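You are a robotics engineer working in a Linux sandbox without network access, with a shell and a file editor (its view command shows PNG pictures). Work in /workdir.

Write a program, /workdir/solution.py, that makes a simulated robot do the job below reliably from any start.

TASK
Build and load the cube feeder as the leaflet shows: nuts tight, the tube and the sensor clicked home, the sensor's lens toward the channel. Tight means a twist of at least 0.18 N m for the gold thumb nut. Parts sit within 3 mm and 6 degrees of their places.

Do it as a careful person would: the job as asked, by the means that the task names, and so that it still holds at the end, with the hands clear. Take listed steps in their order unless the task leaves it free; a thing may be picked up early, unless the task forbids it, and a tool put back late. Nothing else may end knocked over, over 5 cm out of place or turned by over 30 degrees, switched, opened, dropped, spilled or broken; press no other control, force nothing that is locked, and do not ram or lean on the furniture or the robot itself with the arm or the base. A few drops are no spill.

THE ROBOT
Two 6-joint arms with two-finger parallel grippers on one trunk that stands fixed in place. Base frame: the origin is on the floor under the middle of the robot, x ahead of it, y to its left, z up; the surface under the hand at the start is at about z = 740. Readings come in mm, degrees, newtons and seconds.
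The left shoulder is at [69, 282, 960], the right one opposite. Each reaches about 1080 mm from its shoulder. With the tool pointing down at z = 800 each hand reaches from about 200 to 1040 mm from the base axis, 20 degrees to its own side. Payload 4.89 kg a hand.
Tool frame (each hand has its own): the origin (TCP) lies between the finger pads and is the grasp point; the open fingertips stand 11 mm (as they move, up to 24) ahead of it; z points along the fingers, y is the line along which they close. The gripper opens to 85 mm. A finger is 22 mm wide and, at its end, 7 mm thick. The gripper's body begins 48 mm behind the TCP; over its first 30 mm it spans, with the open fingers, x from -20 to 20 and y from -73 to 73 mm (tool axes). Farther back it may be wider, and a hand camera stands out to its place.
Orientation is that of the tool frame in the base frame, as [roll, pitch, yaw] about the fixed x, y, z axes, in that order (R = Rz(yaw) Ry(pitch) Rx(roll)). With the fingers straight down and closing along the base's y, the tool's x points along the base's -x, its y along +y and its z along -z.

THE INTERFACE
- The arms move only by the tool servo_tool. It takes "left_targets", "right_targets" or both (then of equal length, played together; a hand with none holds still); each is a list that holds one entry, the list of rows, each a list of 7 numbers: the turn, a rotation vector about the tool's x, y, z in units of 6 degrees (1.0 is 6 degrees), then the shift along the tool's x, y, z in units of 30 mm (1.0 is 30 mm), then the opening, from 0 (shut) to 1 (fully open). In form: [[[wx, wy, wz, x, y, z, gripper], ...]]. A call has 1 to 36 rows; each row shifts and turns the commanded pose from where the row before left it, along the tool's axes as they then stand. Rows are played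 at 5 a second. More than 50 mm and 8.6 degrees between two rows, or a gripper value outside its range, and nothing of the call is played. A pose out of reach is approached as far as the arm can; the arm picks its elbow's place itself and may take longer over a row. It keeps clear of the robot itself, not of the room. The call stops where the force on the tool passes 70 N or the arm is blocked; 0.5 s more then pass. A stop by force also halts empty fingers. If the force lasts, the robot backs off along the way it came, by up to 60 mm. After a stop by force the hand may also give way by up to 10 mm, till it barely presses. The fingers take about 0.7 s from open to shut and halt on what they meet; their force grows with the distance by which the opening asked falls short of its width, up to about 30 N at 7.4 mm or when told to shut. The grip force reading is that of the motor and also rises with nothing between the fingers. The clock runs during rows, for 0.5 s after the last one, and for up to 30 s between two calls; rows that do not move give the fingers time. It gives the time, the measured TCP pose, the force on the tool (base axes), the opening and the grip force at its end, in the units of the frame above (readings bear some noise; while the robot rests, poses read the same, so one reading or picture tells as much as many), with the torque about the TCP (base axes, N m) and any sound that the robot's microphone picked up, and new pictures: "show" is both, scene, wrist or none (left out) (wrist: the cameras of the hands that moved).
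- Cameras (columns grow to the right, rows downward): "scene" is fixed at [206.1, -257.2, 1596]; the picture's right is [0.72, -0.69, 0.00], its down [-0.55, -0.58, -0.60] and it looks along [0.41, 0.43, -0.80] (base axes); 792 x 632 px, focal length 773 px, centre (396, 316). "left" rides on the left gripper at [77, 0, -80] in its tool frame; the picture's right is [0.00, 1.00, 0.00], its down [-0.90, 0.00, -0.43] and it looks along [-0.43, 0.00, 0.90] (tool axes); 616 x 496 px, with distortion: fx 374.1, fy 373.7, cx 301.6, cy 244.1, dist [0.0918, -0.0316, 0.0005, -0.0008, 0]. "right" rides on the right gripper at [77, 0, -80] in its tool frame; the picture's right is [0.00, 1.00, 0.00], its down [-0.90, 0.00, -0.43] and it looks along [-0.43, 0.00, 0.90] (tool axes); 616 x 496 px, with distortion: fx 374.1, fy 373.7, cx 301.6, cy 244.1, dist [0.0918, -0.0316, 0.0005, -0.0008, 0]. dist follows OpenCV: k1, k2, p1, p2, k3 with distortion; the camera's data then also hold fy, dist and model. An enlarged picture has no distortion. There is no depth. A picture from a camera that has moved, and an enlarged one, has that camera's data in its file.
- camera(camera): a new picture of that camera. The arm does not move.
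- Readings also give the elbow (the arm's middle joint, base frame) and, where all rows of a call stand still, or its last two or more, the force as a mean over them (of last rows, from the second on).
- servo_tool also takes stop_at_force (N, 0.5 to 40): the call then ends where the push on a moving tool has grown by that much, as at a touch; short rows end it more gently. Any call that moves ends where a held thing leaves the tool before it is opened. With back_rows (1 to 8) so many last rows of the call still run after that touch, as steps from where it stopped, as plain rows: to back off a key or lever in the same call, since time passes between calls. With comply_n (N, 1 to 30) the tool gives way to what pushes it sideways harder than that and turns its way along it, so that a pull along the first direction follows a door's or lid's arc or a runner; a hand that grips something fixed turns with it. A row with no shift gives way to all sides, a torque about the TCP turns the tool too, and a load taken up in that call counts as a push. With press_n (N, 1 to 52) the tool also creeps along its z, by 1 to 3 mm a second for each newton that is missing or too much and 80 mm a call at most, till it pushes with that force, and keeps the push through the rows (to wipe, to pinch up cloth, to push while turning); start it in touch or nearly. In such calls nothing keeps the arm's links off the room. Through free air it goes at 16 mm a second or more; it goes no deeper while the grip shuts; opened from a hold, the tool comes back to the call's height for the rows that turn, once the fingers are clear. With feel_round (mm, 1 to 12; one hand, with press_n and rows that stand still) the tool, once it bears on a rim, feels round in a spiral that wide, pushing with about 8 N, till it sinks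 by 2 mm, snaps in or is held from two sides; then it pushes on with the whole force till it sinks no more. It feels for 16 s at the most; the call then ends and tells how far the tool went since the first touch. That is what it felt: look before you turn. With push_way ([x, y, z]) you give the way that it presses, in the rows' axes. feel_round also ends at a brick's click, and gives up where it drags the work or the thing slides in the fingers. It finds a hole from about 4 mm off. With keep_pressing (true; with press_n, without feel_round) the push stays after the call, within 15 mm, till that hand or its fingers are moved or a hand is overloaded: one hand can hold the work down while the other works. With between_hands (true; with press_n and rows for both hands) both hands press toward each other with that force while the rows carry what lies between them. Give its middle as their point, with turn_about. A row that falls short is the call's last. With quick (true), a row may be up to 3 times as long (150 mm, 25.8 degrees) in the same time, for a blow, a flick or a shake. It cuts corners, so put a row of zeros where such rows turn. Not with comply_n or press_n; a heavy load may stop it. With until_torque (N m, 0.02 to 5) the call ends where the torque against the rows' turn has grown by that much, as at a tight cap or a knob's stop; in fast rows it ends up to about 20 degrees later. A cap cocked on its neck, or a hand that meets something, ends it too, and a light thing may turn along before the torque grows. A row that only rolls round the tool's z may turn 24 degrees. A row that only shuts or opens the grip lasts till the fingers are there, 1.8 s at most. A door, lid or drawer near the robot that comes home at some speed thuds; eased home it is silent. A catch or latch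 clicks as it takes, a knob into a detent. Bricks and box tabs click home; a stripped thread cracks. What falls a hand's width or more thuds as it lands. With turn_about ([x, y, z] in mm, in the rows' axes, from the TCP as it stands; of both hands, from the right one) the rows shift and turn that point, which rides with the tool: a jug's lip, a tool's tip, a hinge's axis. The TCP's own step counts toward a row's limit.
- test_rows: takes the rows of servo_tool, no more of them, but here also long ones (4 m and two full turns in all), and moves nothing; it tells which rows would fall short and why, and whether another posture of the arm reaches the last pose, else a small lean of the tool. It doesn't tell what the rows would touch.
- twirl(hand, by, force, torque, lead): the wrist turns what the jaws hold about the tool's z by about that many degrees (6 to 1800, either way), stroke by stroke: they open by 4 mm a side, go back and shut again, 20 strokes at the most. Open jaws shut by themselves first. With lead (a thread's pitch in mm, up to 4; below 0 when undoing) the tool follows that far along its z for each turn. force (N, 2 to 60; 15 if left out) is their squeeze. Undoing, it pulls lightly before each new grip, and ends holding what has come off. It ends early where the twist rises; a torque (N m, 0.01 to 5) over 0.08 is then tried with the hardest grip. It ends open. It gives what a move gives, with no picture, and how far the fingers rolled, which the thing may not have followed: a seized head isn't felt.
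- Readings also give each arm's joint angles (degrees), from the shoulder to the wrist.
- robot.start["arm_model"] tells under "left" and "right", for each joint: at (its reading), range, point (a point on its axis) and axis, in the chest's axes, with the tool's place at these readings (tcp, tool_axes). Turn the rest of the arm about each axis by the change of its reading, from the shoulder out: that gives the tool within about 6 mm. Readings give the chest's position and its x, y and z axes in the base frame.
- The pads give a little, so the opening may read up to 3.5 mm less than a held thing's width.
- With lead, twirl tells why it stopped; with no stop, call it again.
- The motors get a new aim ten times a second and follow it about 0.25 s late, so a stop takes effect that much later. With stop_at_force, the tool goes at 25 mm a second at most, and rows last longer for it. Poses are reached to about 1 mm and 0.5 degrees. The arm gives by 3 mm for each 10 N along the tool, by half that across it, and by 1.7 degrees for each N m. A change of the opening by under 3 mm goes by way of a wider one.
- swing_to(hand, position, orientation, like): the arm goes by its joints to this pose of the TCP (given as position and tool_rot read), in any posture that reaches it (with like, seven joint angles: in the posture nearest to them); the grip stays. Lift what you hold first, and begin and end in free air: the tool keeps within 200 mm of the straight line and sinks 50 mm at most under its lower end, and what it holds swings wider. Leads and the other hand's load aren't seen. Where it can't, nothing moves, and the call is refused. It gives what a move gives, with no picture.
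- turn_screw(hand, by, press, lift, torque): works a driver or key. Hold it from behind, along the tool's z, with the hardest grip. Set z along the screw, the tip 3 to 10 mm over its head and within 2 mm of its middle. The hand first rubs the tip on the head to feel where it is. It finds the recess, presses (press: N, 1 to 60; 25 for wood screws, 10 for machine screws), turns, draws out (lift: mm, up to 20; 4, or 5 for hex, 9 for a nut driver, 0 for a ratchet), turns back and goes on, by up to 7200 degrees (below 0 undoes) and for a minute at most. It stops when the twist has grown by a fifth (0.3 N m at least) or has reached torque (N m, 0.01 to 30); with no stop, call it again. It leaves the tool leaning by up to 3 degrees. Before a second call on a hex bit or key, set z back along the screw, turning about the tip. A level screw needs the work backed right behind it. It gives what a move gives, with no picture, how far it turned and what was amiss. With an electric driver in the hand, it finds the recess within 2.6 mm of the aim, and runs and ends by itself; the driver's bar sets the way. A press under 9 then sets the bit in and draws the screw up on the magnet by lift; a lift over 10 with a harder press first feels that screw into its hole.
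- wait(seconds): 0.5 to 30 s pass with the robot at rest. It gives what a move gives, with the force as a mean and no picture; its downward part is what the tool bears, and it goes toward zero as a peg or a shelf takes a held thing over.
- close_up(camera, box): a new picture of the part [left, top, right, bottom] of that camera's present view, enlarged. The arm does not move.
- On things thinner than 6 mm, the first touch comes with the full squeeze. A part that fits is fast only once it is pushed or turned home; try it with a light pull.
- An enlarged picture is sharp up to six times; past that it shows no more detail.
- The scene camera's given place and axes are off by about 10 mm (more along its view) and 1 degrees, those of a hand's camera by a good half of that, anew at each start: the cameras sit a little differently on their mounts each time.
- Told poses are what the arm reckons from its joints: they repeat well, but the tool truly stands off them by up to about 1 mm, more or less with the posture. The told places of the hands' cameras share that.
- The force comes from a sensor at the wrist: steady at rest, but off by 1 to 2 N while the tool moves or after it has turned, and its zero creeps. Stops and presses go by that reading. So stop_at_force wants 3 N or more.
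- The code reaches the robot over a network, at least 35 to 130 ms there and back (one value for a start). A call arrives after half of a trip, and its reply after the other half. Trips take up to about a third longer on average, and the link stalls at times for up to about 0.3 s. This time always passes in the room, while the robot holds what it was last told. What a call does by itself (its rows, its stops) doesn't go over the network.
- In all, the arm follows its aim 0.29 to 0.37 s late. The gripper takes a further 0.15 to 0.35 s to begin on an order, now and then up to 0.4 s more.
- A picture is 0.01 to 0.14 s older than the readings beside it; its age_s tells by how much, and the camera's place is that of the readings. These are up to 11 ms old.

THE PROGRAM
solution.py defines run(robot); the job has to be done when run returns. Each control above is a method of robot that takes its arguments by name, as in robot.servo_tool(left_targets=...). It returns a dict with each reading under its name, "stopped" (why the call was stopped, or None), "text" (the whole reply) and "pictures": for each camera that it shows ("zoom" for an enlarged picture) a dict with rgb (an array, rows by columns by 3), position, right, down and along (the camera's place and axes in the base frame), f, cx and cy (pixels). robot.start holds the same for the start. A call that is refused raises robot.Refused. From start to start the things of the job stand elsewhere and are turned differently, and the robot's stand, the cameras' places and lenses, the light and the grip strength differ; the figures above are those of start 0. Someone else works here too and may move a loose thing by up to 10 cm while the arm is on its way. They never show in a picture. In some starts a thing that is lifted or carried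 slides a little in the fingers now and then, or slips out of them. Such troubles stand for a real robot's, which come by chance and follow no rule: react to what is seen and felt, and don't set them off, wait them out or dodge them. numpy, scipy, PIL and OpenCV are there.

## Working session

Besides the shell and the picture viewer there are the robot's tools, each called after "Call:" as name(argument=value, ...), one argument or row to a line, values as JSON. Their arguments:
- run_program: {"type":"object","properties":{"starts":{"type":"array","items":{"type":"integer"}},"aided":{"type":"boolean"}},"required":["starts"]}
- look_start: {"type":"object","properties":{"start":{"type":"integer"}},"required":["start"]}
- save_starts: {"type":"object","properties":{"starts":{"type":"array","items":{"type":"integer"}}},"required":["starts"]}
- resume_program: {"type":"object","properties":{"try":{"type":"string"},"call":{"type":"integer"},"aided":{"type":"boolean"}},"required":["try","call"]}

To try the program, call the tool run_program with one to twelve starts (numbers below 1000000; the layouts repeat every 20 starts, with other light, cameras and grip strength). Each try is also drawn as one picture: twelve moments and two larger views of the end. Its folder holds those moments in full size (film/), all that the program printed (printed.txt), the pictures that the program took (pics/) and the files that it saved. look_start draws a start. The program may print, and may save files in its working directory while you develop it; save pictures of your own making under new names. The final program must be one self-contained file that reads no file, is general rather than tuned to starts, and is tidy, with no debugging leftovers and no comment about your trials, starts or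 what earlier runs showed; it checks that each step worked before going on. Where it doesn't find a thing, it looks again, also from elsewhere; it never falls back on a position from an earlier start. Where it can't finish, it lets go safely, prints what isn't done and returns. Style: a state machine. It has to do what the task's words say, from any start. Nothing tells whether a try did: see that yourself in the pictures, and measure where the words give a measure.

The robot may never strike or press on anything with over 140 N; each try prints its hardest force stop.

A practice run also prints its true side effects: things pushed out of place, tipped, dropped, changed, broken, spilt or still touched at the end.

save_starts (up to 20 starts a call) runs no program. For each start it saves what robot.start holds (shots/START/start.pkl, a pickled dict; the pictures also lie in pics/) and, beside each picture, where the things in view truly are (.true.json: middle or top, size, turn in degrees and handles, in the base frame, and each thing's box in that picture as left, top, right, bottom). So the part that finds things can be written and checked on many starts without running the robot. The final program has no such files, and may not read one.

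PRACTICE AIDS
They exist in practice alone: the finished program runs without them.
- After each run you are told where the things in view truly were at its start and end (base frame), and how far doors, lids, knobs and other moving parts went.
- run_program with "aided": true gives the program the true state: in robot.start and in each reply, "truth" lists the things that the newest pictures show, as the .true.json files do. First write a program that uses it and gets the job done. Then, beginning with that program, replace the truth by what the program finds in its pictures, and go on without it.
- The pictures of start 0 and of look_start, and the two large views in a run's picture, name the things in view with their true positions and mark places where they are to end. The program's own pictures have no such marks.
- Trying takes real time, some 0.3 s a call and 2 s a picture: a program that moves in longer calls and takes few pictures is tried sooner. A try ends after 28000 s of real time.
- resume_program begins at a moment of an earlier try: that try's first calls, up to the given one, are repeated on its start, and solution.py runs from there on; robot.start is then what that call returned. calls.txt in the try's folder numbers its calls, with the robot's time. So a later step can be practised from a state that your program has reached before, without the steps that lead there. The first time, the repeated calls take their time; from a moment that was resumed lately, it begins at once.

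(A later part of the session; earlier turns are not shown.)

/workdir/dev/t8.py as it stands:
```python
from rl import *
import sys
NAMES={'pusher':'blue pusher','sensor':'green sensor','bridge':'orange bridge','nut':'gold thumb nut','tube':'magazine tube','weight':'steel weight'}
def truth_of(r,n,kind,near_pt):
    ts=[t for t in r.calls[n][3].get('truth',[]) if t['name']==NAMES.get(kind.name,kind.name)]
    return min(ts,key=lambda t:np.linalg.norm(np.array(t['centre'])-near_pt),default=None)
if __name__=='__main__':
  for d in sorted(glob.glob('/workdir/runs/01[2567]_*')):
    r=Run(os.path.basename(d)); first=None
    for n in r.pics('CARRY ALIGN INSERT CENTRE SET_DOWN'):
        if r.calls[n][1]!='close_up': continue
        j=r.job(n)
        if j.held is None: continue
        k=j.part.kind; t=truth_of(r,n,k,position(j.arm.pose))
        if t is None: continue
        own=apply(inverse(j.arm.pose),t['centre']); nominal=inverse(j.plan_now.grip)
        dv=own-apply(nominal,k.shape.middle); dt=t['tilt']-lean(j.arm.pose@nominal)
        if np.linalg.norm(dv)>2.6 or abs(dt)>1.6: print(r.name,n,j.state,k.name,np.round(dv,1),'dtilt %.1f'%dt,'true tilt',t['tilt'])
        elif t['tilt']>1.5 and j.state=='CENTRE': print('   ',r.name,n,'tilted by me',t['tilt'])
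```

```bash
cd /workdir; cat src/h_bench*; sed -n 1,260p src/i_job.py
```

```text
# ---------------------------------------------------------------- the bench and ways across it

HOVER = 55.0            # the hand looks at a part from this far before its grip
LEAST_ROOM = 1.5        # between the fingers and what they pass
WORK_RADIUS = 620.0     # parts are looked for within this distance of the feeder


@dataclass
class Plan:
    """How a part is to be taken, and where to."""
    arm: Arm
    grip: Grip
    opening: int
    way_out: np.ndarray     # the shift that frees the part
    target: np.ndarray      # the part's pose at the end


class Bench:
    """What is known to stand where."""

    def __init__(self, feeder, leaflet):
        self.feeder, self.leaflet = feeder, leaflet
        self.fitted = []
        self.loose = []

    @property
    def level(self):
        return self.feeder.pose[2, 3]

    def things(self, *but):
        return [thing for thing in (self.feeder, self.leaflet, *self.fitted, *self.loose) if thing not in but]

    def built(self, kind):
        """The feeder, or the part of this kind that is fitted to it; None if there is none yet."""
        return next((thing for thing in (self.feeder, *self.fitted) if thing.kind is kind), None)

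    def solids(self, *but):
        return [thing.solid for thing in self.things(*but)]

    def opaque_solids(self, point):
        """What may hide a thing at a point from a close view."""
        return [thing.solid for thing in self.things()
                if thing.kind is not TUBE and np.linalg.norm(thing.middle - point) < thing.kind.shape.radius + 100]

    def lacks(self, kind):
        return sum(thing.kind is kind for thing in self.things()) < kind.count

    def forget(self, thing):
        self.loose = [other for other in self.loose if other is not thing]

    def free_patches(self, view, kind):
        return [point for point in patches(view.behind(self.solids()), kind, self.level)
                if np.linalg.norm(point - position(self.feeder.pose)) < WORK_RADIUS]

    def scan(self, arm):
        """Brings the list of loose things up to date with what one hand's camera sees."""
        view = arm.look()
        for thing in self.loose:
            clear = view.behind(self.solids(thing))
            if clear.shows(thing.corners).mean() > 0.8 and colour_overlap(clear, thing.kind, thing.pose) < 0.5 * thing.colour - 0.1:
                print("   forget", thing.kind.name, colour_overlap(clear, thing.kind, thing.pose))  #DEV
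                self.forget(thing)
        for kind in filter(self.lacks, LOOSE_KINDS):
            for point in self.free_patches(view, kind)[:3]:
                if self.lacks(kind):
                    close = arm.look_closely(point, kind.shape.radius + 20).behind(self.solids())
                    thing = identify(close, kind, point, self.level)
                    print("   seen", show(thing), close.shows(thing.corners).mean())  #DEV
                    if thing.sure and close.shows(thing.corners).mean() > 0.6:
                        self.loose.append(thing)
        return view

    def clues(self, view, kind, mask):
        """Points where the patches of a mask would put a thing of this kind, lying on whatever is there."""
        eye, found = position(view.pose), []
        for pixels in blobs(mask):
            rays = view.rays(pixels[::len(pixels) // 100 + 1])
            hits = [shape.entries(apply(inverse(pose), eye), rays @ pose[:3, :3]) for shape, pose in self.solids()]
            reach = np.vstack([*hits, (self.level - eye[2]) / np.minimum(rays[:, 2], -0.1)]).min(axis=0)
            point = eye + unit(rays.mean(axis=0)) * (np.percentile(reach, 15) - 12)
            if 0.12 < len(pixels) / view.scale_at(point) ** 2 / paint_of(kind)[1] < 8:
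                found.append(point)
        return found

    def room(self, points, *but):
        """The least gap between some points and the things on the bench, up to 40 mm."""
        least = 40.0
        for thing in self.things(*but):
            shape = thing.kind.shape
            own = apply(inverse(thing.pose), points)
            nearby = np.all(np.abs(own - shape.middle) < shape.size / 2 + least, axis=1)
            if nearby.any():
                least = shape.gaps(own[nearby]).min(initial=least)
        return least

    def route(self, arm, goal, load=None):
        """Waypoints to a goal that keep the gripper, and the load's points in its frame, clear of everything."""
        points = gripper_points(round(arm.width), round(max(arm.opening, arm.width)))
        if load is not None:
            points = np.vstack([points, load])
        margin = min(15.0, *(self.room(apply(pose, points)) - 1 for pose in (arm.pose, goal)))
        height = max(arm.pose[2, 3], goal[2, 3], self.level + 80 + points[:, 2].max())
        for rise, pull in sorted(itertools.product((0, 25, 50, 90, 140, 220), (0, 60, 130, 220)), key=sum):
            waypoints = [shift(-pull, 0, height + rise - pose[2, 3]) @ pose for pose in (arm.pose, goal)] + [goal]
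            if (all(arm.reaches(pose, slack=1) for pose in waypoints[1:]) and arm.stretch(waypoints[0]) < 0.99 and
                    all(self.room(apply(pose, points)) >= margin for pose in arm.path(waypoints, stride=15))):
                return waypoints
        raise Setback("there is no clear way")

    def access(self, arms, tool, width, part):
        """For the fingers at a pose about a part so wide: their best opening, and the cost to each arm that can."""
        closed = round(width)
        if apply(tool, gripper_points(closed, closed + 24))[:, 2].min() < self.level + 0.8:
            return None, {}
        way = [tool, tool @ shift(z=-HOVER / 2), tool @ shift(z=-HOVER)]
        if self.room(apply(tool, gripper_points(closed, closed + 9)), part) < LEAST_ROOM:
            return None, {}
        able = [arm for arm in arms if all(map(arm.reaches, way)) and arm.posture(tool)[1][2] > self.level + 85]
        rooms = {closed + spare: self.room(np.vstack([apply(step, gripper_points(closed, closed + spare)) for step in way]),
                                           part) for spare in (24, 16, 9)}
        opening = max(rooms, key=lambda width: min(rooms[width], (width - closed) / 2))
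        return opening, {arm: arm.effort(tool) + max(10 - rooms[opening], 0) / 3
                         for arm in able if rooms[opening] >= LEAST_ROOM}

    def way_out(self, part, tool):
        """The shift that takes a part clear of what it lies among; None if there is none."""
        points, back = apply(part.pose, part.kind.shape.table[:, :3]), -tool[:3, 2]
        least = min(self.room(points, part), 0) - 1
        for way in (np.array([0, 0, 25.0]), 30 * back, 45 * unit(back * (1, 1, 0)) + (0, 0, 3)):
            places = [way * share for share in (0.25, 0.5, 0.75)] + [way + (0, 0, rise) for rise in range(0, 50, 8)]
            if self.room(np.vstack([points + place for place in places]), part) > least:
                return way
        return None

    def free_spot(self, *but):
        """A point on the table, in easy reach of both arms, with the most room about it."""
        def elbow_room(spot):
            return min(np.linalg.norm(apply(thing.pose, thing.kind.shape.table[:, :3]) - spot, axis=1).min()
                       for thing in self.things(*but))

        spots = np.array(list(itertools.product(range(460, 661, 25), range(-200, 201, 25), [self.level])))
        return max(spots, key=lambda spot: min(elbow_room(spot), 150) - 0.1 * abs(spot[1]))

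    def plan(self, arms, part, grips, targets):
        """The cheapest way to bring a part to one of some poses by one of some grips; None if there is none."""
        targets = np.array([same for target in targets for same in part.kind.same_poses(target)])
        options = sorted(((grip.flaw + (360 - lean(part.pose @ grip.pose) - lean(target @ grip.pose)) / 12, grip, target)
                          for grip in grips if lean(part.pose @ grip.pose) > LEAST_LEAN
                          for target in targets[targets[:, 2] @ grip.pose[:, 2] < np.cos(np.radians(LEAST_LEAN))]),
                         key=lambda option: option[0])
        known, best, lowest = {}, None, np.inf

        def access(tool, width):
            key = width, np.round(tool + 1000, 2).tobytes()
            if key not in known:
                known[key] = self.access(arms, tool, width, part)
            return known[key]

        for flaw, grip, target in options:
            if flaw >= lowest:
                break
            opening, takes = access(part.pose @ grip.pose, grip.width)
            for arm, take in takes.items():
                if flaw + take < lowest:
                    cost = flaw + take + access(target @ grip.pose, grip.width)[1].get(arm, np.inf)
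                    if cost < lowest and (way := self.way_out(part, part.pose @ grip.pose)) is not None:
                        best, lowest = Plan(arm, grip, opening, way, target), cost
        return best

    def plan_relay(self, arms, part):
        """A way to set a part down on a free spot, as nearly upright as can be; None if there is none."""
        kind, spot = part.kind, shift(*self.free_spot(part))
        for _, rests in itertools.groupby(kind.rests, lambda rest: round(lean(rest))):
            targets = [spot @ way for rest in rests for way in turnings(kind, resting(kind, rest), 45)]
            if plan := self.plan(arms, part, spare_grips(kind), targets):
                return plan
        return None


# ---------------------------------------------------------------- the job

LOOKOUT_HEIGHT = 1080.0
LOOKOUTS = [("left", 520, 250, 0), ("left", 760, 250, 0), ("right", 520, -130, 0), ("right", 760, -130, 0),
            ("right", 800, -330, 25), ("right", 620, -330, 0), ("right", 430, -260, 0), ("right", 430, 30, 0),
            ("right", 660, 40, 0), ("left", 780, 60, 0), ("left", 820, 430, -25), ("left", 620, 450, 0),
            ("left", 430, 330, 0)]      # arm, x, y, yaw
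CALIBRATION_VIEWS = [(0, 15), (-55, 15), (-85, -30), (0, -35), (85, -30), (55, 15),
                     (45, -15), (-40, -15), (0, -10), (45, -45), (-25, -45)]     # yaw, pitch
STRAIGHT_DOWN = 15.4    # the pitch at which a viewpoint lies right above its point
ALL_SIDES = [(0, STRAIGHT_DOWN), (75, -15), (-75, -15), (0, -20), (40, -5), (-40, -5), (0, -35)]
SEAT_HOVER = 14.0       # a part is looked at this far above the rim of its seat
THREAD_PITCH = 1.0
SNUG, TIGHT, FIRM = 0.1, 0.21, 0.28     # N m; the task asks for 0.18
CLICK_FORCE = 20.0      # N
SETBACKS_ALLOWED = 12   # for each step
CORRECTIONS_ALLOWED = 6


class State(Enum):
    FIND_FEEDER = auto()
    CALIBRATE = auto()
    SURVEY = auto()
    REVIEW = auto()
    CHECK_PUSHER = auto()
    CHECK_CUBE = auto()
    NUDGE_CUBE = auto()
    CHOOSE = auto()
    INSPECT = auto()
    SEARCH_NEARBY = auto()
    SEARCH_CLOSELY = auto()
    SEARCH_WIDELY = auto()
    PLAN = auto()
    APPROACH = auto()
    GRASP = auto()
    CARRY = auto()
    SET_DOWN = auto()
    ALIGN = auto()
    INSERT = auto()
    CLICK = auto()
    RUN_DOWN = auto()
    TIGHTEN = auto()
    CENTRE = auto()
    RELEASE = auto()
    VERIFY = auto()
    RECOVER = auto()
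    GIVE_UP = auto()
    FINISH = auto()
    DONE = auto()


class Job:
    """The state machine. Each state is the method of its name, which returns the next state."""

    def __init__(self, robot):
        self.robot = robot
        self.arms = {name: Arm(robot, name) for name in ("left", "right")}
        self.arm = self.arms["right"]   # the one at work
        self.bench = None
        self.steps = list(STEPS)        # those still to do
        self.tries = Counter()          # within the present step
        self.part = None                # the thing being fetched
        self.plan_now = None
        self.relaying = False           # whether it goes to a free spot first, for a better grip
        self.held = None                # its pose in the tool's frame
        self.fastened = False           # whether it has clicked or come tight
        self.overview = None            # an arm, its pose, and its view of the feeder before this step
        self.clues = []                 # points where a lost part may lie
        self.corrections = Counter()    # how often each kind was set right again

    def run(self):
        state = State.FIND_FEEDER
        state = dev_resume(self, state)  #DEV
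        while state is not State.DONE:
            dev_state(self, state)  #DEV
            try:
                state = getattr(self, state.name.lower())()
            except (Setback, self.robot.Refused) as setback:
                print(f"{state.name}: {setback}")
                state = self.after_setback(state)

    def after_setback(self, state):
        self.tries["setbacks"] += 1
        if state in (State.GIVE_UP, State.FINISH):
            return State.FINISH if state is State.GIVE_UP else State.DONE
        if self.bench is None or self.tries["setbacks"] > SETBACKS_ALLOWED:
            return State.GIVE_UP
        return state if state in (State.CALIBRATE, State.SURVEY) else State.RECOVER

    # helpers

    @property
    def step(self):
        return self.steps[0]

    @property
    def at_hand(self):
        return [thing for thing in self.bench.loose if thing.kind is self.step.kind]

    @property
    def base(self):
        return self.bench.built(self.step.base)

    @property
    def seat(self):
        """The pose of the present step's seat."""
        return self.base.pose @ shift(*self.step.seat)

    @property
    def rim_height(self):
        return self.step.rim - self.step.seat[2]

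    @property
    def height(self):
        """How far the held part is above its seat."""
        return (self.arm.pose @ self.held)[2, 3] - self.seat[2, 3]

    def seat_for(self, pose):
        return self.step.kind.turned_like(self.seat, pose)

    def over_seat(self, height):
        """The tool's pose that has the held part this far above its seat; after a miss, a little aside."""
        misses = self.tries["misses"]
        aside = apply(turn(z=137 * misses), (min(0.3 * misses, 0.9), 0, height))
        return shift(*aside) @ self.seat_for(self.arm.pose @ self.held) @ inverse(self.held)

    def use(self, arm):
        """Puts an arm to work and the other out of its way."""
        if arm is not self.arm:
            self.travel(self.arm.home)
            self.arm = arm

    def travel(self, goal):
        arm = self.arm
        if self.bench is None:
            arm.move(goal)
        elif self.held is None:
            arm.move(*self.bench.route(arm, goal))
        else:
            arm.move(*self.bench.route(arm, goal, apply(self.held, self.part.kind.shape.table[::3, :3])), stride=35)

    def go_to_lookout(self, name, x, y, yaw):
        self.use(self.arms[name])
        self.arm.opening = FULL_OPENING
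        self.travel(shift(x, y, LOOKOUT_HEIGHT) @ turn(z=yaw) @ POINTING_DOWN)

    def viewpoints(self, point, distance, angles):
        """Takes the hand in turn to those viewpoints on a point that are free and in reach."""
        for yaw, pitch in angles:
            pose = self.arm.viewpoint(point, distance, yaw, pitch)
            if self.arm.reaches(pose) and self.bench.room(apply(pose, gripper_points(FULL_OPENING))) > 20:
                self.arm.opening = FULL_OPENING
                self.travel(pose)
                yield pose

    def measure(self, base):
        """Locates the feeder or the bridge afresh, from where the hand is."""
        view = self.arm.look().behind(self.bench.solids(base))
        if self.part is not None:
            view = view.behind([self.part.solid])
        seen = refit([view], base.kind, base.pose, STANDING)
        print("   base", show(seen), np.round(position(seen.pose) - position(base.pose), 2))  #DEV
        if seen.edges > 0.4 and distance_between(seen.pose, base.pose) < 4:
            base.pose = seen.pose

    def measure_held(self):
        """Finds how the part lies in the fingers."""
        arm, kind = self.arm, self.part.kind
        view = arm.look_closely(apply(arm.pose @ self.held, kind.shape.middle), kind.shape.radius)
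        seen = held_match(view.behind(self.bench.opaque_solids(position(arm.pose))), kind, arm.pose, self.held)
        print("   held", show(seen), np.round(position(inverse(arm.pose) @ seen.pose) - position(self.held), 2), np.round(rotation_vector(inverse(arm.pose) @ seen.pose @ inverse(self.held)), 1))  #DEV
        if seen.edges > 0.4:
            self.held = inverse(arm.pose) @ seen.pose
        self.part.pose = arm.pose @ self.held

    def first_cube_offset(self):
        """How far toward the outlet of its place the first cube stands; None if it doesn't show there."""
        feeder = self.bench.feeder
        angles = [(heading(feeder.pose) + 180 + yaw, pitch) for yaw in (0, -15, 15, -25) for pitch in (-40, -30)]
        for _ in itertools.islice(self.viewpoints(apply(feeder.pose, (0, 0, 115)), 190, angles), 3):
            self.measure(feeder)
            place = feeder.pose @ shift(z=FLOOR)
            offset = foot_line(self.arm.look_closely(apply(place, (0, 0, 12)), 20), place)
            print("   foot", offset)  #DEV
            if offset is not None:
                return offset
        return None

    def let_go(self):
        """Opens the fingers a little and draws the hand back."""
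        arm = self.arm
        if self.held is not None:
            self.part.pose, self.held = arm.pose @ self.held, None
        if arm.opening == 0:
            arm.loosen()
        arm.move(arm.aim @ shift(z=-HOVER), stride=15)

    def look_round(self, point):
        """The present step's part, if pictures from several sides show it near a point; else None."""
        bench, kind = self.bench, self.step.kind
        views = [self.arm.look_closely(point, kind.shape.radius + 25).behind(bench.opaque_solids(point))
                 for _ in itertools.islice(self.viewpoints(point, 220, ALL_SIDES), 3)]
        print("   clue", np.round(point, 1), len(views))  #DEV
        for first in range(len(views) - 1):
            seen = locate(views[first:] + views[:first], kind, point)
            print("   located", show(seen), bench.room(seen.corners), seen.corners[:, 2].min())  #DEV
            if seen.likely and bench.room(seen.corners) > -2.5 and seen.corners[:, 2].min() > bench.level - 3:
                seen.pose, seen.ranged = kind.right_way_up(seen.pose), True
                return seen
        return None

    def may_correct(self, kind):
        self.corrections[kind] += 1
        if self.corrections[kind] > CORRECTIONS_ALLOWED:
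            print(f"not right: the {kind.name} stays off its place")
        return self.corrections[kind] <= CORRECTIONS_ALLOWED

    def refit_pusher(self, step):
        pusher = self.bench.built(PUSHER)
        self.bench.fitted.remove(pusher)
        self.bench.loose.append(pusher)
        self.steps.insert(0, step)
        return State.CHOOSE

    # states

    def find_feeder(self):
        views, sightings = [], []
        for count, lookout in enumerate(LOOKOUTS, 1):
            self.go_to_lookout(*lookout)
            view = self.arm.look()
            if not self.tries[self.arm]:
                self.arm.tint = view.tint = np.median(view.rgb[:view.size[1] // 2], axis=(0, 1))
            self.tries[self.arm] += 1
            views.append(view)
            sightings += [refit([view], FEEDER, identify(view, FEEDER, point, TABLE_HEIGHT).pose, ASKEW)
                          for point in patches(view, FEEDER, TABLE_HEIGHT)[:2]]
            best = max(sightings, key=lambda thing: thing.merit, default=None)
            if count >= 4 and best is not None and best.sure:
                feeder = Thing(FEEDER, shift(*best.pose[:2, 3], TABLE_HEIGHT) @ turn(z=heading(best.pose)))
                if leaflet := find_leaflet(views, feeder.pose):
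                    self.bench = Bench(feeder, leaflet)
                    return State.CALIBRATE
        raise Setback("the feeder and its leaflet don't show")

    def calibrate(self):
        """Finds where each camera truly sits, from views of the feeder."""
        feeder = self.bench.feeder
        for arm in sorted(self.arms.values(), key=lambda arm: arm is not self.arm):
            self.use(arm)
            sightings = []
            for _ in self.viewpoints(feeder.middle, 250 + 10 * self.tries["setbacks"], CALIBRATION_VIEWS):
                view = arm.look_closely(feeder.middle, 105)
                guesses = [feeder.pose @ shift(x) for x in (-14, 0, 14)]
                seen = best_match(view, FEEDER, guesses, span=22, spread=ASKEW)
                print("   cal", show(seen))  #DEV
                if seen.sure:
                    sightings.append((view.pose, seen.pose))
                if len(sightings) == 6:
                    break
```

```bash
cd /workdir; sed -n 261,620p src/i_job.py; cat dev/tap.py dev/x_slip.py
```

```text
            if len(sightings) < 4:
                raise Setback("the feeder shows in too few pictures")
            correction, pose, misfit = calibrated(sightings)
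            print("   calibrated", arm.name, np.round(position(correction), 2), np.round(rotation_vector(correction), 2), np.round(position(pose), 2), heading(pose), misfit)  #DEV
            if misfit > 1.2:
                raise Setback("the pictures of the feeder disagree")
            arm.correction, feeder.pose = arm.correction @ correction, pose
        return State.SURVEY

    def survey(self):
        views = []
        for lookout in LOOKOUTS:
            if len(views) >= 4 and not any(self.bench.lacks(step.kind) for step in self.steps):
                break
            self.go_to_lookout(*lookout)
            views.append(self.bench.scan(self.arm))
        self.bench.leaflet = find_leaflet(views[:4], self.bench.feeder.pose) or self.bench.leaflet
        return State.REVIEW

    def review(self):
        """Between steps: pictures the feeder as it now is."""
        self.tries.clear()
        self.part, self.fastened = None, False
        angles = [(yaw, pitch) for pitch in (10, -5) for yaw in (0, 40, -40)]
        next(self.viewpoints(self.bench.feeder.middle, 300, angles), None)
        self.overview = self.arm, self.arm.pose, self.arm.look()
        return State.CHECK_PUSHER if self.bench.fitted else State.CHOOSE

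    def check_pusher(self):
        """The pusher lies loose in the channel, so it may have been moved."""
        bench, pusher = self.bench, self.bench.built(PUSHER)
        view = self.arm.look_closely(bench.feeder.middle, 95)
        feeder = refit([view.behind(bench.solids(bench.feeder))], FEEDER, bench.feeder.pose, STANDING)
        place = feeder.pose @ shift(*STEPS[0].seat)
        seen = best_match(view.behind(bench.solids(pusher)), PUSHER, [place], span=40)
        print("   review", show(seen), np.round(position(inverse(place) @ seen.pose), 2))  #DEV
        strayed = abs((inverse(place) @ seen.pose)[0, 3]) > (0.6 if bench.fitted == [pusher] else 1.0)
        if seen.likely and strayed and self.may_correct(PUSHER):
            pusher.pose = seen.pose
            return self.refit_pusher(STEPS[0])
        return State.CHECK_CUBE if bench.built(CUBES[0]) else State.CHOOSE

    def check_cube(self):
        """Nothing holds the lowest cube along the channel, so it may have bounced either way."""
        offset = self.first_cube_offset() or 0
        if -2.6 < offset < 1.8 or not self.may_correct(CUBES[0]):
            return State.CHOOSE
        return State.NUDGE_CUBE if offset > 0 else self.refit_pusher(SHOVE)

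    def nudge_cube(self):
        """Slides one fingertip along the channel's floor, in under the bridge, to push the lowest cube back."""
        bench = self.bench
        poke = bench.feeder.pose @ shift(12.8, 0, FLOOR) @ POKING
        arms = [arm for arm in self.arms.values() if arm.reaches(poke)]
        if not arms or bench.room(apply(poke, gripper_points(FULL_OPENING)), bench.feeder, *bench.fitted) < 18:
            print("NUDGE_CUBE: the first cube is off its place, and can't be got at now")
            return State.CHOOSE
        arm = min(arms, key=lambda arm: arm.effort(poke) + (arm is not self.arm))
        start = shift(*16 * bench.feeder.pose[:3, 0]) @ poke
        self.use(arm)
        arm.opening = FULL_OPENING
        self.travel(shift(z=20) @ start)
        self.measure(bench.feeder)
        arm.feel_to(shift(z=-2) @ start, force=3)
        if near(arm.pose, start, 2.5, 2):
            arm.press(3, poses=arm.path([poke], stride=1))
        arm.move(shift(z=2) @ start, shift(z=20) @ start, stride=5)
        return State.CHECK_CUBE

    def choose(self):
        self.clues = []
        if not self.steps:
            return State.FINISH
        if not self.at_hand:
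            return State.SEARCH_WIDELY if self.part is None else State.SEARCH_NEARBY
        astray, self.part = self.part is not None, min(self.at_hand, key=lambda thing: distance_between(thing.pose, self.seat))
        return State.INSPECT if astray and self.part.doubtful else State.PLAN

    def inspect(self):
        """A part that seems to lie flat on the table may be propped on something."""
        part = self.part
        self.bench.forget(part)
        self.part = self.look_round(part.middle) or part
        self.part.ranged = True
        self.bench.loose.append(self.part)
        return State.PLAN

    def search_nearby(self):
        """Looks over the table about where the part was last."""
        for _ in self.viewpoints((*self.part.middle[:2], self.bench.level), 340, [(0, 0), (70, 5), (-70, 5)]):
            view = self.bench.scan(self.arm)
            if self.at_hand:
                return State.CHOOSE
            self.clues += self.bench.clues(view, self.step.kind, view.coloured(self.step.kind.colour))
        arm, pose, earlier = self.overview
        self.use(arm)
        arm.opening = FULL_OPENING
        self.travel(pose)
        view = arm.look()
        changes = self.bench.clues(view, self.step.kind, view.changed_since(earlier, self.bench.level + 25))
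        self.clues = [point for points in (changes, self.clues)
                      for point in sorted(points, key=lambda point: np.linalg.norm(point - self.part.middle))]
        return State.SEARCH_CLOSELY

    def search_closely(self):
        """Follows up the clues, from several sides, for a part that lies on or against other things."""
        for _ in range(4):
            if not self.clues:
                break
            point = self.clues[0]
            self.clues = [other for other in self.clues
                          if np.linalg.norm((other - point)[:2]) > self.step.kind.shape.radius]
            if seen := self.look_round(point):
                self.bench.loose.append(seen)
                return State.CHOOSE
        return State.SEARCH_WIDELY

    def search_widely(self):
        self.tries["sweeps"] += 1
        if self.tries["sweeps"] > 2:
            print(f"the {self.step.kind.name} doesn't show anywhere")
            return State.GIVE_UP
        for lookout in sorted(LOOKOUTS, key=lambda lookout: lookout[0] != self.arm.name):
            self.go_to_lookout(*lookout)
            view = self.bench.scan(self.arm)
            if self.at_hand:
                return State.CHOOSE
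            self.clues += self.bench.free_patches(view, self.step.kind)
        return State.SEARCH_CLOSELY

    def plan(self):
        step, arms = self.step, self.arms.values()
        seat = shift(z=self.rim_height - 8) @ self.seat if step.joint is Joint.DROPPED else self.seat
        grips = fitting_grips(step.kind, (0,) if step.joint is Joint.SCREWED else (0, 15, -15, 30, -30))
        direct = self.bench.plan(arms, self.part, grips, [seat])
        self.plan_now, self.relaying = direct or self.bench.plan_relay(arms, self.part), direct is None
        self.tries["relays"] += self.relaying
        if self.plan_now is None or self.tries["relays"] > SETBACKS_ALLOWED:
            raise Setback(f"no fit grip on the {step.kind.name} is free and in reach")
        p = self.plan_now; print("   plan", p.arm.name, "pitch %.0f leans %.0f %.0f flaw %.1f width %.0f opening %d to %.0f" % (180 - lean(p.grip.pose), 180 - lean(self.part.pose @ p.grip.pose), 180 - lean(p.target @ p.grip.pose), p.grip.flaw, p.grip.width, p.opening, lean(p.target)), "relay" * self.relaying, np.round(p.way_out) if p.way_out[2] != 25 else "")  #DEV
        return State.APPROACH

    def approach(self):
        plan, part = self.plan_now, self.part
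        self.use(plan.arm)
        self.arm.opening = plan.opening
        self.travel(part.pose @ plan.grip.pose @ shift(z=-HOVER))
        before = list(self.bench.loose)
        self.bench.scan(self.arm)
        return State.GRASP if self.bench.loose == before else State.CHOOSE

    def track_part(self):
        part = self.part
        view = self.arm.look_closely(part.middle, part.kind.shape.radius).behind(self.bench.solids(part))
        seen = best_match(view, part.kind, [part.pose], span=5)
        print("   track", show(seen), np.round(position(seen.pose) - position(part.pose), 2))  #DEV
        if not seen.sure:
            raise Setback(f"the {part.kind.name} is no longer where it was")
        part.pose = part.kind.turned_like(seen.pose, part.pose)

    def grasp(self):
        arm, grip, part = self.arm, self.plan_now.grip, self.part
        self.track_part()
        arm.move(part.pose @ grip.pose @ shift(z=-0.7 * HOVER))
        if arm.feel_to(part.pose @ grip.pose, force=6, stride=5) and distance_between(arm.pose, part.pose @ grip.pose) > 2:
            raise Setback("the fingers met something")
        self.track_part()
        if distance_between(arm.pose, part.pose @ grip.pose) > 1.5:
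            arm.feel_to(part.pose @ grip.pose)
        arm.set_jaws(0)
        if abs(arm.width - grip.width) > 4:
            raise Setback(f"the fingers shut to {arm.width:.1f} mm")
        self.bench.forget(part)
        self.held = inverse(arm.pose) @ part.pose
        self.held = shift(y=-apply(self.held @ grip.pose, (0, 0, 15))[1]) @ self.held
        along = (inverse(self.seat) @ part.pose)[0, 3] if part.kind is PUSHER else 0
        if self.height < self.rim_height and near(part.pose, self.seat_for(part.pose) @ shift(along, 0, self.height), 3, 6):
            return State.INSERT
        if arm.feel_to(shift(*self.plan_now.way_out) @ arm.aim, force=12, stride=5):
            raise Setback(f"the {part.kind.name} didn't come up freely")
        return State.CARRY

    def carry(self):
        plan = self.plan_now
        self.measure_held()
        if self.relaying:
            self.travel(shift(z=25) @ plan.target @ inverse(self.held))
            return State.SET_DOWN
        self.travel(shift(z=self.rim_height + SEAT_HOVER) @ self.seat_for(plan.target) @ inverse(self.held))
        return State.ALIGN

    def set_down(self):
        self.measure_held()
        target = self.plan_now.target @ inverse(self.held)
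        self.arm.move(shift(z=8) @ target, stride=10)
        self.arm.feel_to(shift(z=-3) @ target, force=4, stride=1)
        self.let_go()
        self.bench.scan(self.arm)
        return State.CHOOSE

    def align(self):
        self.measure_held()
        if not near(inverse(self.held), self.plan_now.grip.pose, 9, 12):
            print(f"ALIGN: the {self.part.kind.name} has shifted in the fingers")
            self.relaying, self.plan_now.target = True, moved_to(self.plan_now.target, self.bench.free_spot())
            return State.CARRY
        self.measure(self.base)
        self.arm.move(self.over_seat(self.rim_height + 3), stride=10)
        return State.INSERT

    def insert(self):
        arm, step = self.arm, self.step
        arm.heard_click = False
        depth, allowed = -1.0, {Joint.CLICKED: 4.0, Joint.SCREWED: 7.3}.get(step.joint, 2.0)
        if step.joint is Joint.DROPPED:
            fingers = apply(inverse(self.held), gripper_points(round(arm.width)))[:, 2].min()
            depth, allowed = self.rim_height - fingers + 1.5, self.rim_height - 5
        arm.feel_to(self.over_seat(depth), stride=1.5)
        print("   height", round(self.height, 2), np.round(position(inverse(self.seat) @ arm.pose @ self.held), 2))  #DEV
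        if self.height > allowed:
            self.measure_held()
        if self.height > allowed and step.kind not in (PUSHER, BRIDGE):
            arm.press(12, feel_round=3)
            self.measure_held()
            print("   height", round(self.height, 2), np.round(position(inverse(self.seat) @ arm.pose @ self.held), 2))  #DEV
        if self.height > allowed:
            self.tries["misses"] += 1
            raise Setback(f"the {step.kind.name} stopped {self.height:.1f} mm above its seat")
        return {Joint.LAID: State.RELEASE, Joint.CLICKED: State.CLICK, Joint.SCREWED: State.RUN_DOWN,
                Joint.DROPPED: State.CENTRE}[step.joint]

    def click(self):
        """Presses the part home; if it isn't heard to click, a light pull tells whether it is fast."""
        arm = self.arm
        arm.press(CLICK_FORCE)
        print("   click", arm.heard_click, round(self.height, 2))  #DEV
        self.fastened = arm.heard_click or arm.feel_to(shift(z=16) @ arm.aim, force=4, stride=1)
        if not self.fastened:
            raise Setback(f"the {self.part.kind.name} didn't click")
        return State.RELEASE

    def twirl(self, by, torque):
        """Sets the fingers squarely about the nut and turns it; tells whether the twist rose to the torque."""
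        arm, nut = self.arm, self.part
        arm.opening = NUT.handles[0].width + 8
        arm.move(NUT.turned_like(nut.pose, arm.pose @ POINTING_DOWN) @ fitting_grips(NUT, [0])[0].pose)
        stopped = arm.call("twirl", hand=arm.name, by=by, lead=THREAD_PITCH, torque=torque) or ""
        sunk = THREAD_PITCH * abs(arm.reply["fingers rolled"]) / 360
        nut.pose = shift(z=max(nut.pose[2, 3] - self.seat[2, 3] - sunk, 0)) @ self.seat
        if "nothing" in stopped:
            raise Setback("the fingers lost the nut")
        return "torque" in stopped

    def run_down(self):
        """Starts the nut on its thread without letting go, then spins it down till it is snug."""
        arm, stud = self.arm, shift(*self.seat[:2, 3], 0)
        arm.play([stud @ turn(z=-angle) @ inverse(stud) @ arm.aim for angle in range(0, 121, 8)], until_torque=FIRM)
        self.part.pose, self.held = shift(z=self.height) @ self.seat, None
        arm.loosen()
        if not any(self.twirl(900, SNUG) for _ in range(5)):
            raise Setback("the nut doesn't run down")
        return State.TIGHTEN

    def tighten(self):
        """Turns the nut as hard as the fingers can be trusted to, and tests that it then stands the twist asked."""
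        for _ in range(4):
            self.twirl(150, FIRM)
            self.fastened = self.twirl(40, TIGHT) and abs(self.arm.reply["fingers rolled"]) < 15
            if self.fastened:
                return State.RELEASE
        raise Setback("the nut didn't come tight")

    def centre(self):
        """Brings a cube to the middle of the tube's mouth, so that it falls without brushing the walls."""
        self.measure_held()
        self.measure(self.base)
        goal = self.over_seat(self.height)
        for _ in range(6):
            print("   centre", np.round(position(inverse(self.seat) @ self.arm.pose @ self.held), 2), np.round(rotation_vector(self.arm.pose @ inverse(goal)), 2))  #DEV
            if np.linalg.norm((self.arm.pose - goal)[:2, 3]) < 0.4:
                break
            self.arm.move(goal)
        return State.RELEASE

    def release(self):
        self.let_go()
        return State.VERIFY

    def sight_at_seat(self):
        """The part as it shows in or just above its seat; None if it doesn't, from several sides."""
        kind, point = self.step.kind, apply(self.seat, (0, 0, self.rim_height))
        if kind is CUBES[0]:
            return None if self.first_cube_offset() is None else Thing(kind, self.seat)
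        yaw = heading(self.arm.pose @ POINTING_DOWN)
        pitch = STRAIGHT_DOWN if kind in CUBES else -10
        angles = [(yaw + change, slant) for slant in (pitch, 10) for change in (0, 60, -60, 120, -120)]
        for _ in itertools.islice(self.viewpoints(point, 190, angles), 3):
            self.measure(self.base)
            seat = self.seat_for(self.part.pose)
            middle = apply(seat, kind.shape.middle)
            view = self.arm.look_closely(middle, kind.shape.radius)
            if kind in CUBES:
                print("   verify face", colour_overlap(view, kind, seat))  #DEV
                if colour_overlap(view, kind, seat) > 0.7:
                    return Thing(kind, seat)
            else:
                view = view.behind(self.bench.opaque_solids(middle))
                matches = [best_match(view, kind, [seat @ shift(z=height)], span=10, spread=PROPPED)
                           for height in np.arange(0, self.rim_height + 4, 7)]
                seen = max(matches, key=lambda thing: thing.merit + 0.1 * (thing is matches[0]))
                print("   verify", show(seen), np.round(position(inverse(seat) @ seen.pose), 2), np.round(rotation_vector(inverse(seat) @ seen.pose), 1), [round(float(m.merit), 2) for m in matches])  #DEV
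                if seen.likely:
                    return seen
        return None

    def verify(self):
        step, seen = self.step, self.sight_at_seat()
        if seen is None:
            print(f"VERIFY: the {step.kind.name} is not at its seat")
            return State.CHOOSE
        seat = self.seat_for(seen.pose)
        if not near(seen.pose, seat, 3, 6) or not (self.fastened or step.joint in (Joint.LAID, Joint.DROPPED)):
            print(f"VERIFY: the {step.kind.name} is not home")
            self.bench.loose.append(seen)
            return State.CHOOSE
        self.bench.fitted.append(Thing(step.kind, seat))
        print(f"done: {self.steps.pop(0).title}")
        return State.REVIEW

    def recover(self):
        arm, part = self.arm, self.part
        if self.held is not None and arm.holds:
            arm.move(shift(z=12) @ arm.aim, stride=6)
            return State.CARRY
        self.bench.forget(part)
        self.let_go()
        by_seat = part is not None and np.linalg.norm((part.pose - self.seat)[:2, 3]) < 25
        return State.VERIFY if by_seat else State.CHOOSE

    def give_up(self):
        print("not done: " + "; ".join(step.title for step in self.steps))
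        if self.held is not None and self.arm.holds:
            spot = moved_to(self.arm.pose @ self.held, self.bench.free_spot()) @ inverse(self.held)
            self.travel(shift(z=40) @ spot)
            self.arm.feel_to(shift(z=-5) @ spot)
            self.let_go()
        return State.FINISH

    def finish(self):
        self.arm.opening = FULL_OPENING
        self.travel(self.arm.home)
        return State.DONE


def run(robot):
    Job(robot).run()


# ================================================================ development harness
import pickle, time, base64, zlib
np.set_printoptions(suppress=True, linewidth=200)
LOG = {"calls": [], "states": []}
RESUME = None
HOOK = None
SPENT = Counter()


def show(thing):
    return "%s %s yaw %.1f lean %.1f e%.2f c%.2f" % (thing.kind.name, np.round(thing.middle, 1), heading(thing.pose), lean(thing.pose), thing.edges, thing.colour)


KINDS = {k.name: k for k in LOOSE_KINDS + [FEEDER, LEAFLET]}


def freeze(job):
    ids = {}
    def enc(o):
        if isinstance(o, Kind): return ("K", o.name)
        if isinstance(o, Step): return ("S", (STEPS + [SHOVE]).index(o))
        if isinstance(o, Arm): return ("A", o.name)
        if isinstance(o, State): return ("E", o.name)
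        if isinstance(o, (Thing, Plan, Bench, Handle, Grip)):
            if id(o) not in ids:
                ids[id(o)] = None
                ids[id(o)] = (type(o).__name__, {k: enc(v) for k, v in vars(o).items()})
            return ("O", id(o))
        if isinstance(o, Counter): return ("C", [(enc(k), v) for k, v in o.items()])
        if isinstance(o, View): return ("W", (o.rgb.astype(np.uint8), o.focal, o.centre, o.lens, o.pose, o.tint)) if not hasattr(o, "packed") else ("W", o.packed)
        if isinstance(o, tuple) and len(o) == 3 and isinstance(o[2], View):
            o[2].packed = enc(o[2])[1]
            return ("L", [enc(v) for v in o])
        if isinstance(o, list): return ("L", [enc(v) for v in o])
        return ("V", copy.deepcopy(o))
    top = {k: enc(v) for k, v in vars(job).items() if k not in ("robot", "arms")}
    arms = {n: {k: copy.deepcopy(v) for k, v in vars(a).items() if k not in ("robot", "reply", "first_picture")} for n, a in job.arms.items()}
    return top, arms, ids


def thaw(job, frozen):
    top, arms, ids = frozen
    made = {}
    def dec(e):
        t, v = e
        if t == "K": return KINDS[v]
        if t == "W": return View(v[0].astype(np.float32), *v[1:])
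        if t == "S": return (STEPS + [SHOVE])[v]
        if t == "A": return job.arms[v]
        if t == "E": return State[v]
        if t == "C": return Counter({dec(k): n for k, n in v})
        if t == "L": return [dec(x) for x in v]
        if t == "O":
            if v not in made:
                made[v] = object.__new__(globals()[ids[v][0]])
                vars(made[v]).update({k: dec(x) for k, x in ids[v][1].items()})
            return made[v]
        return copy.deepcopy(v)
    for n, d in arms.items(): vars(job.arms[n]).update(d)
    vars(job).update({k: dec(v) for k, v in top.items()})


def dev_state(job, state):
    n = job.robot.count
    LOG["states"].append((n, state.name, freeze(job)))
    print("== %s @%d %s" % (state.name, n, job.steps[0].kind.name if job.steps else ""))


def dev_resume(job, state):
    if RESUME is None: return state
    thaw(job, RESUME["frozen"])
    return (HOOK(job) if HOOK else None) or State[RESUME["state"]]


def slim(reply):
    out = dict(reply)
    out["pictures"] = {k: {a: (b.shape if a == "rgb" else b) for a, b in p.items()} for k, p in (reply.get("pictures") or {}).items()}
    return out


class Tap:
    def __init__(self, robot):
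        self._robot, self.Refused, self.start, self.count = robot, robot.Refused, dict(robot.start), 0
        if RESUME:
            self.count = RESUME["count"]
            self.start = {**RESUME["start"], **RESUME["last"], **robot.start}
            self.start["pictures"] = {k: {**p, "rgb": np.zeros(p["rgb"], np.uint8)} for k, p in RESUME["start"]["pictures"].items()}
        LOG["start"] = slim(self.start)

    def __getattr__(self, name):
        def call(**arguments):
            t0 = time.time()
            reply = getattr(self._robot, name)(**arguments)
            SPENT[name] += time.time() - t0
            self.count += 1
            LOG["calls"].append((self.count, name, arguments, slim(reply)))
            if "left_position" in reply:
                h = arguments.get("hand") or ("left" if "left_targets" in arguments else "right")
                rows = arguments.get(h + "_targets", [[]])[0]
                extra = [l for l in reply["text"].split("\n") if not l.startswith(("left_", "right_", "chest", "time_s", "left joints", "right joints"))]
                print("  #%d %s %s n%d %s t%.0f p%s r%s f%s tz%.2f w%.1f g%.0f %s" % (self.count, name[:5], h[0], len(rows), {k: v for k, v in arguments.items() if "targets" not in k and k not in ("push_way", "hand")} or "", reply["time_s"], reply[h + "_position"], reply[h + "_tool_rot"], reply[h + "_force"], reply[h + "_ft_torque"][2], reply[h + "_width"], reply[h + "_finger_force"], " | ".join(extra)))
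            return reply
        return call


_run = run


def run(robot):
    import io, contextlib, traceback
    text, t0 = io.StringIO(), time.time()
    tap = Tap(robot)
    try:
        with contextlib.redirect_stdout(text):
            _run(tap)
    except Exception:
        text.write(traceback.format_exc())
    finally:
        pickle.dump(LOG, open("log.pkl", "wb"))
        open("trace.txt", "w").write(text.getvalue())
    lines = text.getvalue().split("\n")
    print("done", sum(l.startswith("done") for l in lines), "real %.0f s" % (time.time() - t0), {k: round(v) for k, v in SPENT.items()})
    odd = [l for l in lines if l and not l.startswith((" ", "==", "done", "leaflet", "CARRY: dropped"))]
    print("; ".join("%s x%d" % (k[:70], v) for k, v in list(Counter(odd).items())[-10:]))

class Job2(Job):
    """drops parts on purpose; skips the twirling"""
    def travel(self, goal):
        arm = self.arm
        if not hasattr(Job2, 'rng') and self.bench and self.part: Job2.rng = np.random.default_rng(SEED + int(self.bench.feeder.pose[0, 3] * 100))
        if self.held is None or self.tries["drops"] >= DROPS or self.relaying or self.step.kind.name not in ONLY:
            return Job.travel(self, goal)
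        self.tries["drops"] += 1
        path = arm.path(self.bench.route(arm, goal, apply(self.held, self.part.kind.shape.table[::3, :3])), 35)
        far = max(Job2.rng.uniform(-15, FAR), 1)
        k = next(i for i, p in enumerate(path) if np.linalg.norm((p - goal)[:2, 3]) <= far)
        k = max(k - 2, 0)
        steps = [inverse(a) @ b for a, b in itertools.pairwise(path[:k + 4])] + [np.eye(4)] * 2
        rows = [[*rotation_vector(s) / 6, *position(s) / 30, (arm.width + 6) / 85 * (i >= k)] for i, s in enumerate(steps)]
        for i in range(0, len(rows), 36):
            arm.call("servo_tool", **{f"{arm.name}_targets": [np.array(rows[i:i + 36]).tolist()]})
        arm.set_jaws(0)
        self.tries["setbacks"] -= 1
        raise Setback("dropped")

    def check_pusher(self):
        return Job.check_pusher(self) if self.bench.built(PUSHER) else State.CHOOSE

    def give_up(self):
        print("FAILED", self.step.title)
        if self.step.kind in (BRIDGE, TUBE, *CUBES): return Job.give_up(self)
        Job.give_up(self)
        self.steps.pop(0)
        return State.REVIEW

    def survey(self):
        self.steps = [s for s in self.steps if s.kind is not NUT or NUTS]
        return Job.survey(self)


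SEED, DROPS, FAR, NUTS = 2, 1, 110, True
ONLY = [k.name for k in LOOSE_KINDS]
_run = lambda robot: Job2(robot).run()
```

```bash
cd /workdir; cp -r src src_v4; cat dev/t24.py dev/t24b.py dev/t28.py; nproc; ls /tmp/drops*
```

```text
from rl import *
import sys,time
part=int(sys.argv[1]); only=sys.argv[3:]; every=int(sys.argv[2])
o=pickle.load(open(f'/tmp/drops{part}.pkl','rb')); runs={}; out=[]
for i,(name,n,k,E) in enumerate(o):
    if (only and k.split()[-1] not in only) or i%every: continue
    r=runs.get(name) or runs.setdefault(name,Run(name)); j=r.job(n); K=KINDS[k]; b=j.bench; step=j.step; arms=list(j.arms.values())
    E=K.right_way_up(E); t=Thing(K,E); b.loose.append(t); j.part=t
    seat=shift(z=j.rim_height-8)@j.seat if step.joint is Joint.DROPPED else j.seat
    res=[]; t0=time.time()
    if np.linalg.norm((E-j.seat)[:2,3])<3 and lean(E)<6 and E[2,3]<j.seat[2,3]+j.rim_height-2: res=['in']
    else:
      for leg in range(5):
        if b.plan(arms,t,fitting_grips(K,(0,) if K is NUT else (0,15,-15,30,-30)),[seat]): res.append('seat'); break
        p=b.plan_relay(arms,t)
        if p is None: res.append('NONE'); break
        t.pose=K.right_way_up(p.target); res.append(round(lean(t.pose)))
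      else: res.append('LOOP')
    out.append((part,i,name,n,k,E,res,time.time()-t0,apply(inverse(b.feeder.pose),apply(E,K.shape.middle))))
pickle.dump(out,open(f'/tmp/t24_{part}.pkl','wb'))
from rl import *
o=sum((pickle.load(open(f'/tmp/t24_{p}.pkl','rb')) for p in (0,1)),[])
for k in sorted({x[4].split()[-1] for x in o}):
    z=[x for x in o if x[4].split()[-1]==k]
    print(k,len(z),dict(Counter(' '.join(map(str,x[6])) for x in z)),'time mean %.1f max %.1f'%(np.mean([x[7] for x in z]),max(x[7] for x in z)))
    print('    ','; '.join('%d/%d %s L%d'%(x[0],x[1],np.round(x[8]).astype(int),lean(x[5])) for x in z if x[6][-1] in('NONE','LOOP')).replace('  ',' '))
from t8 import *
import time
cases=pickle.load(open('/tmp/cases.pkl','rb')); part=int(sys.argv[1]); only=sys.argv[2:]
cases=[(i,c) for i,c in enumerate(cases) if not only or c[2].split()[-1] in only or str(i) in only]
good=[]
for i,(name,ns,k,p,t) in cases[part::2]:
    r=Run(name); K=KINDS[k]; views=[]
    for n in ns:
        j,v=r.view(n); views.append(v.behind([s for s in j.bench.opaque_solids(p) if not(s[0] is K.shape and np.linalg.norm(apply(s[1],K.shape.middle)-p)<15)]))
    j.bench.loose=[x for x in j.bench.loose if x.kind is not K]
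    t0=time.time(); o=[]
    for f in range(len(views)-1):
        s=locate(views[f:]+views[:f],K,p); err=np.linalg.norm(s.middle-t['centre']); ok=s.likely and j.bench.room(s.corners)>-2.5 and s.corners[:,2].min()>737
        o.append('e%.2f c%.2f err %.1f L%d'%(s.edges,s.colour,err,lean(s.pose)))
        if ok: break
    if ok and err<2.5 and f==0: good.append('%d:%s%.2f'%(i,k[:2],s.edges))
    else: print(i,name,ns[0],k,'tilt',t['tilt'],o,'OK' if ok and err<3 else 'WRONG' if ok else 'MISS','%.0fs'%(time.time()-t0),flush=True)
print('good',*good)
2
/tmp/drops0.pkl
/tmp/drops1.pkl
```

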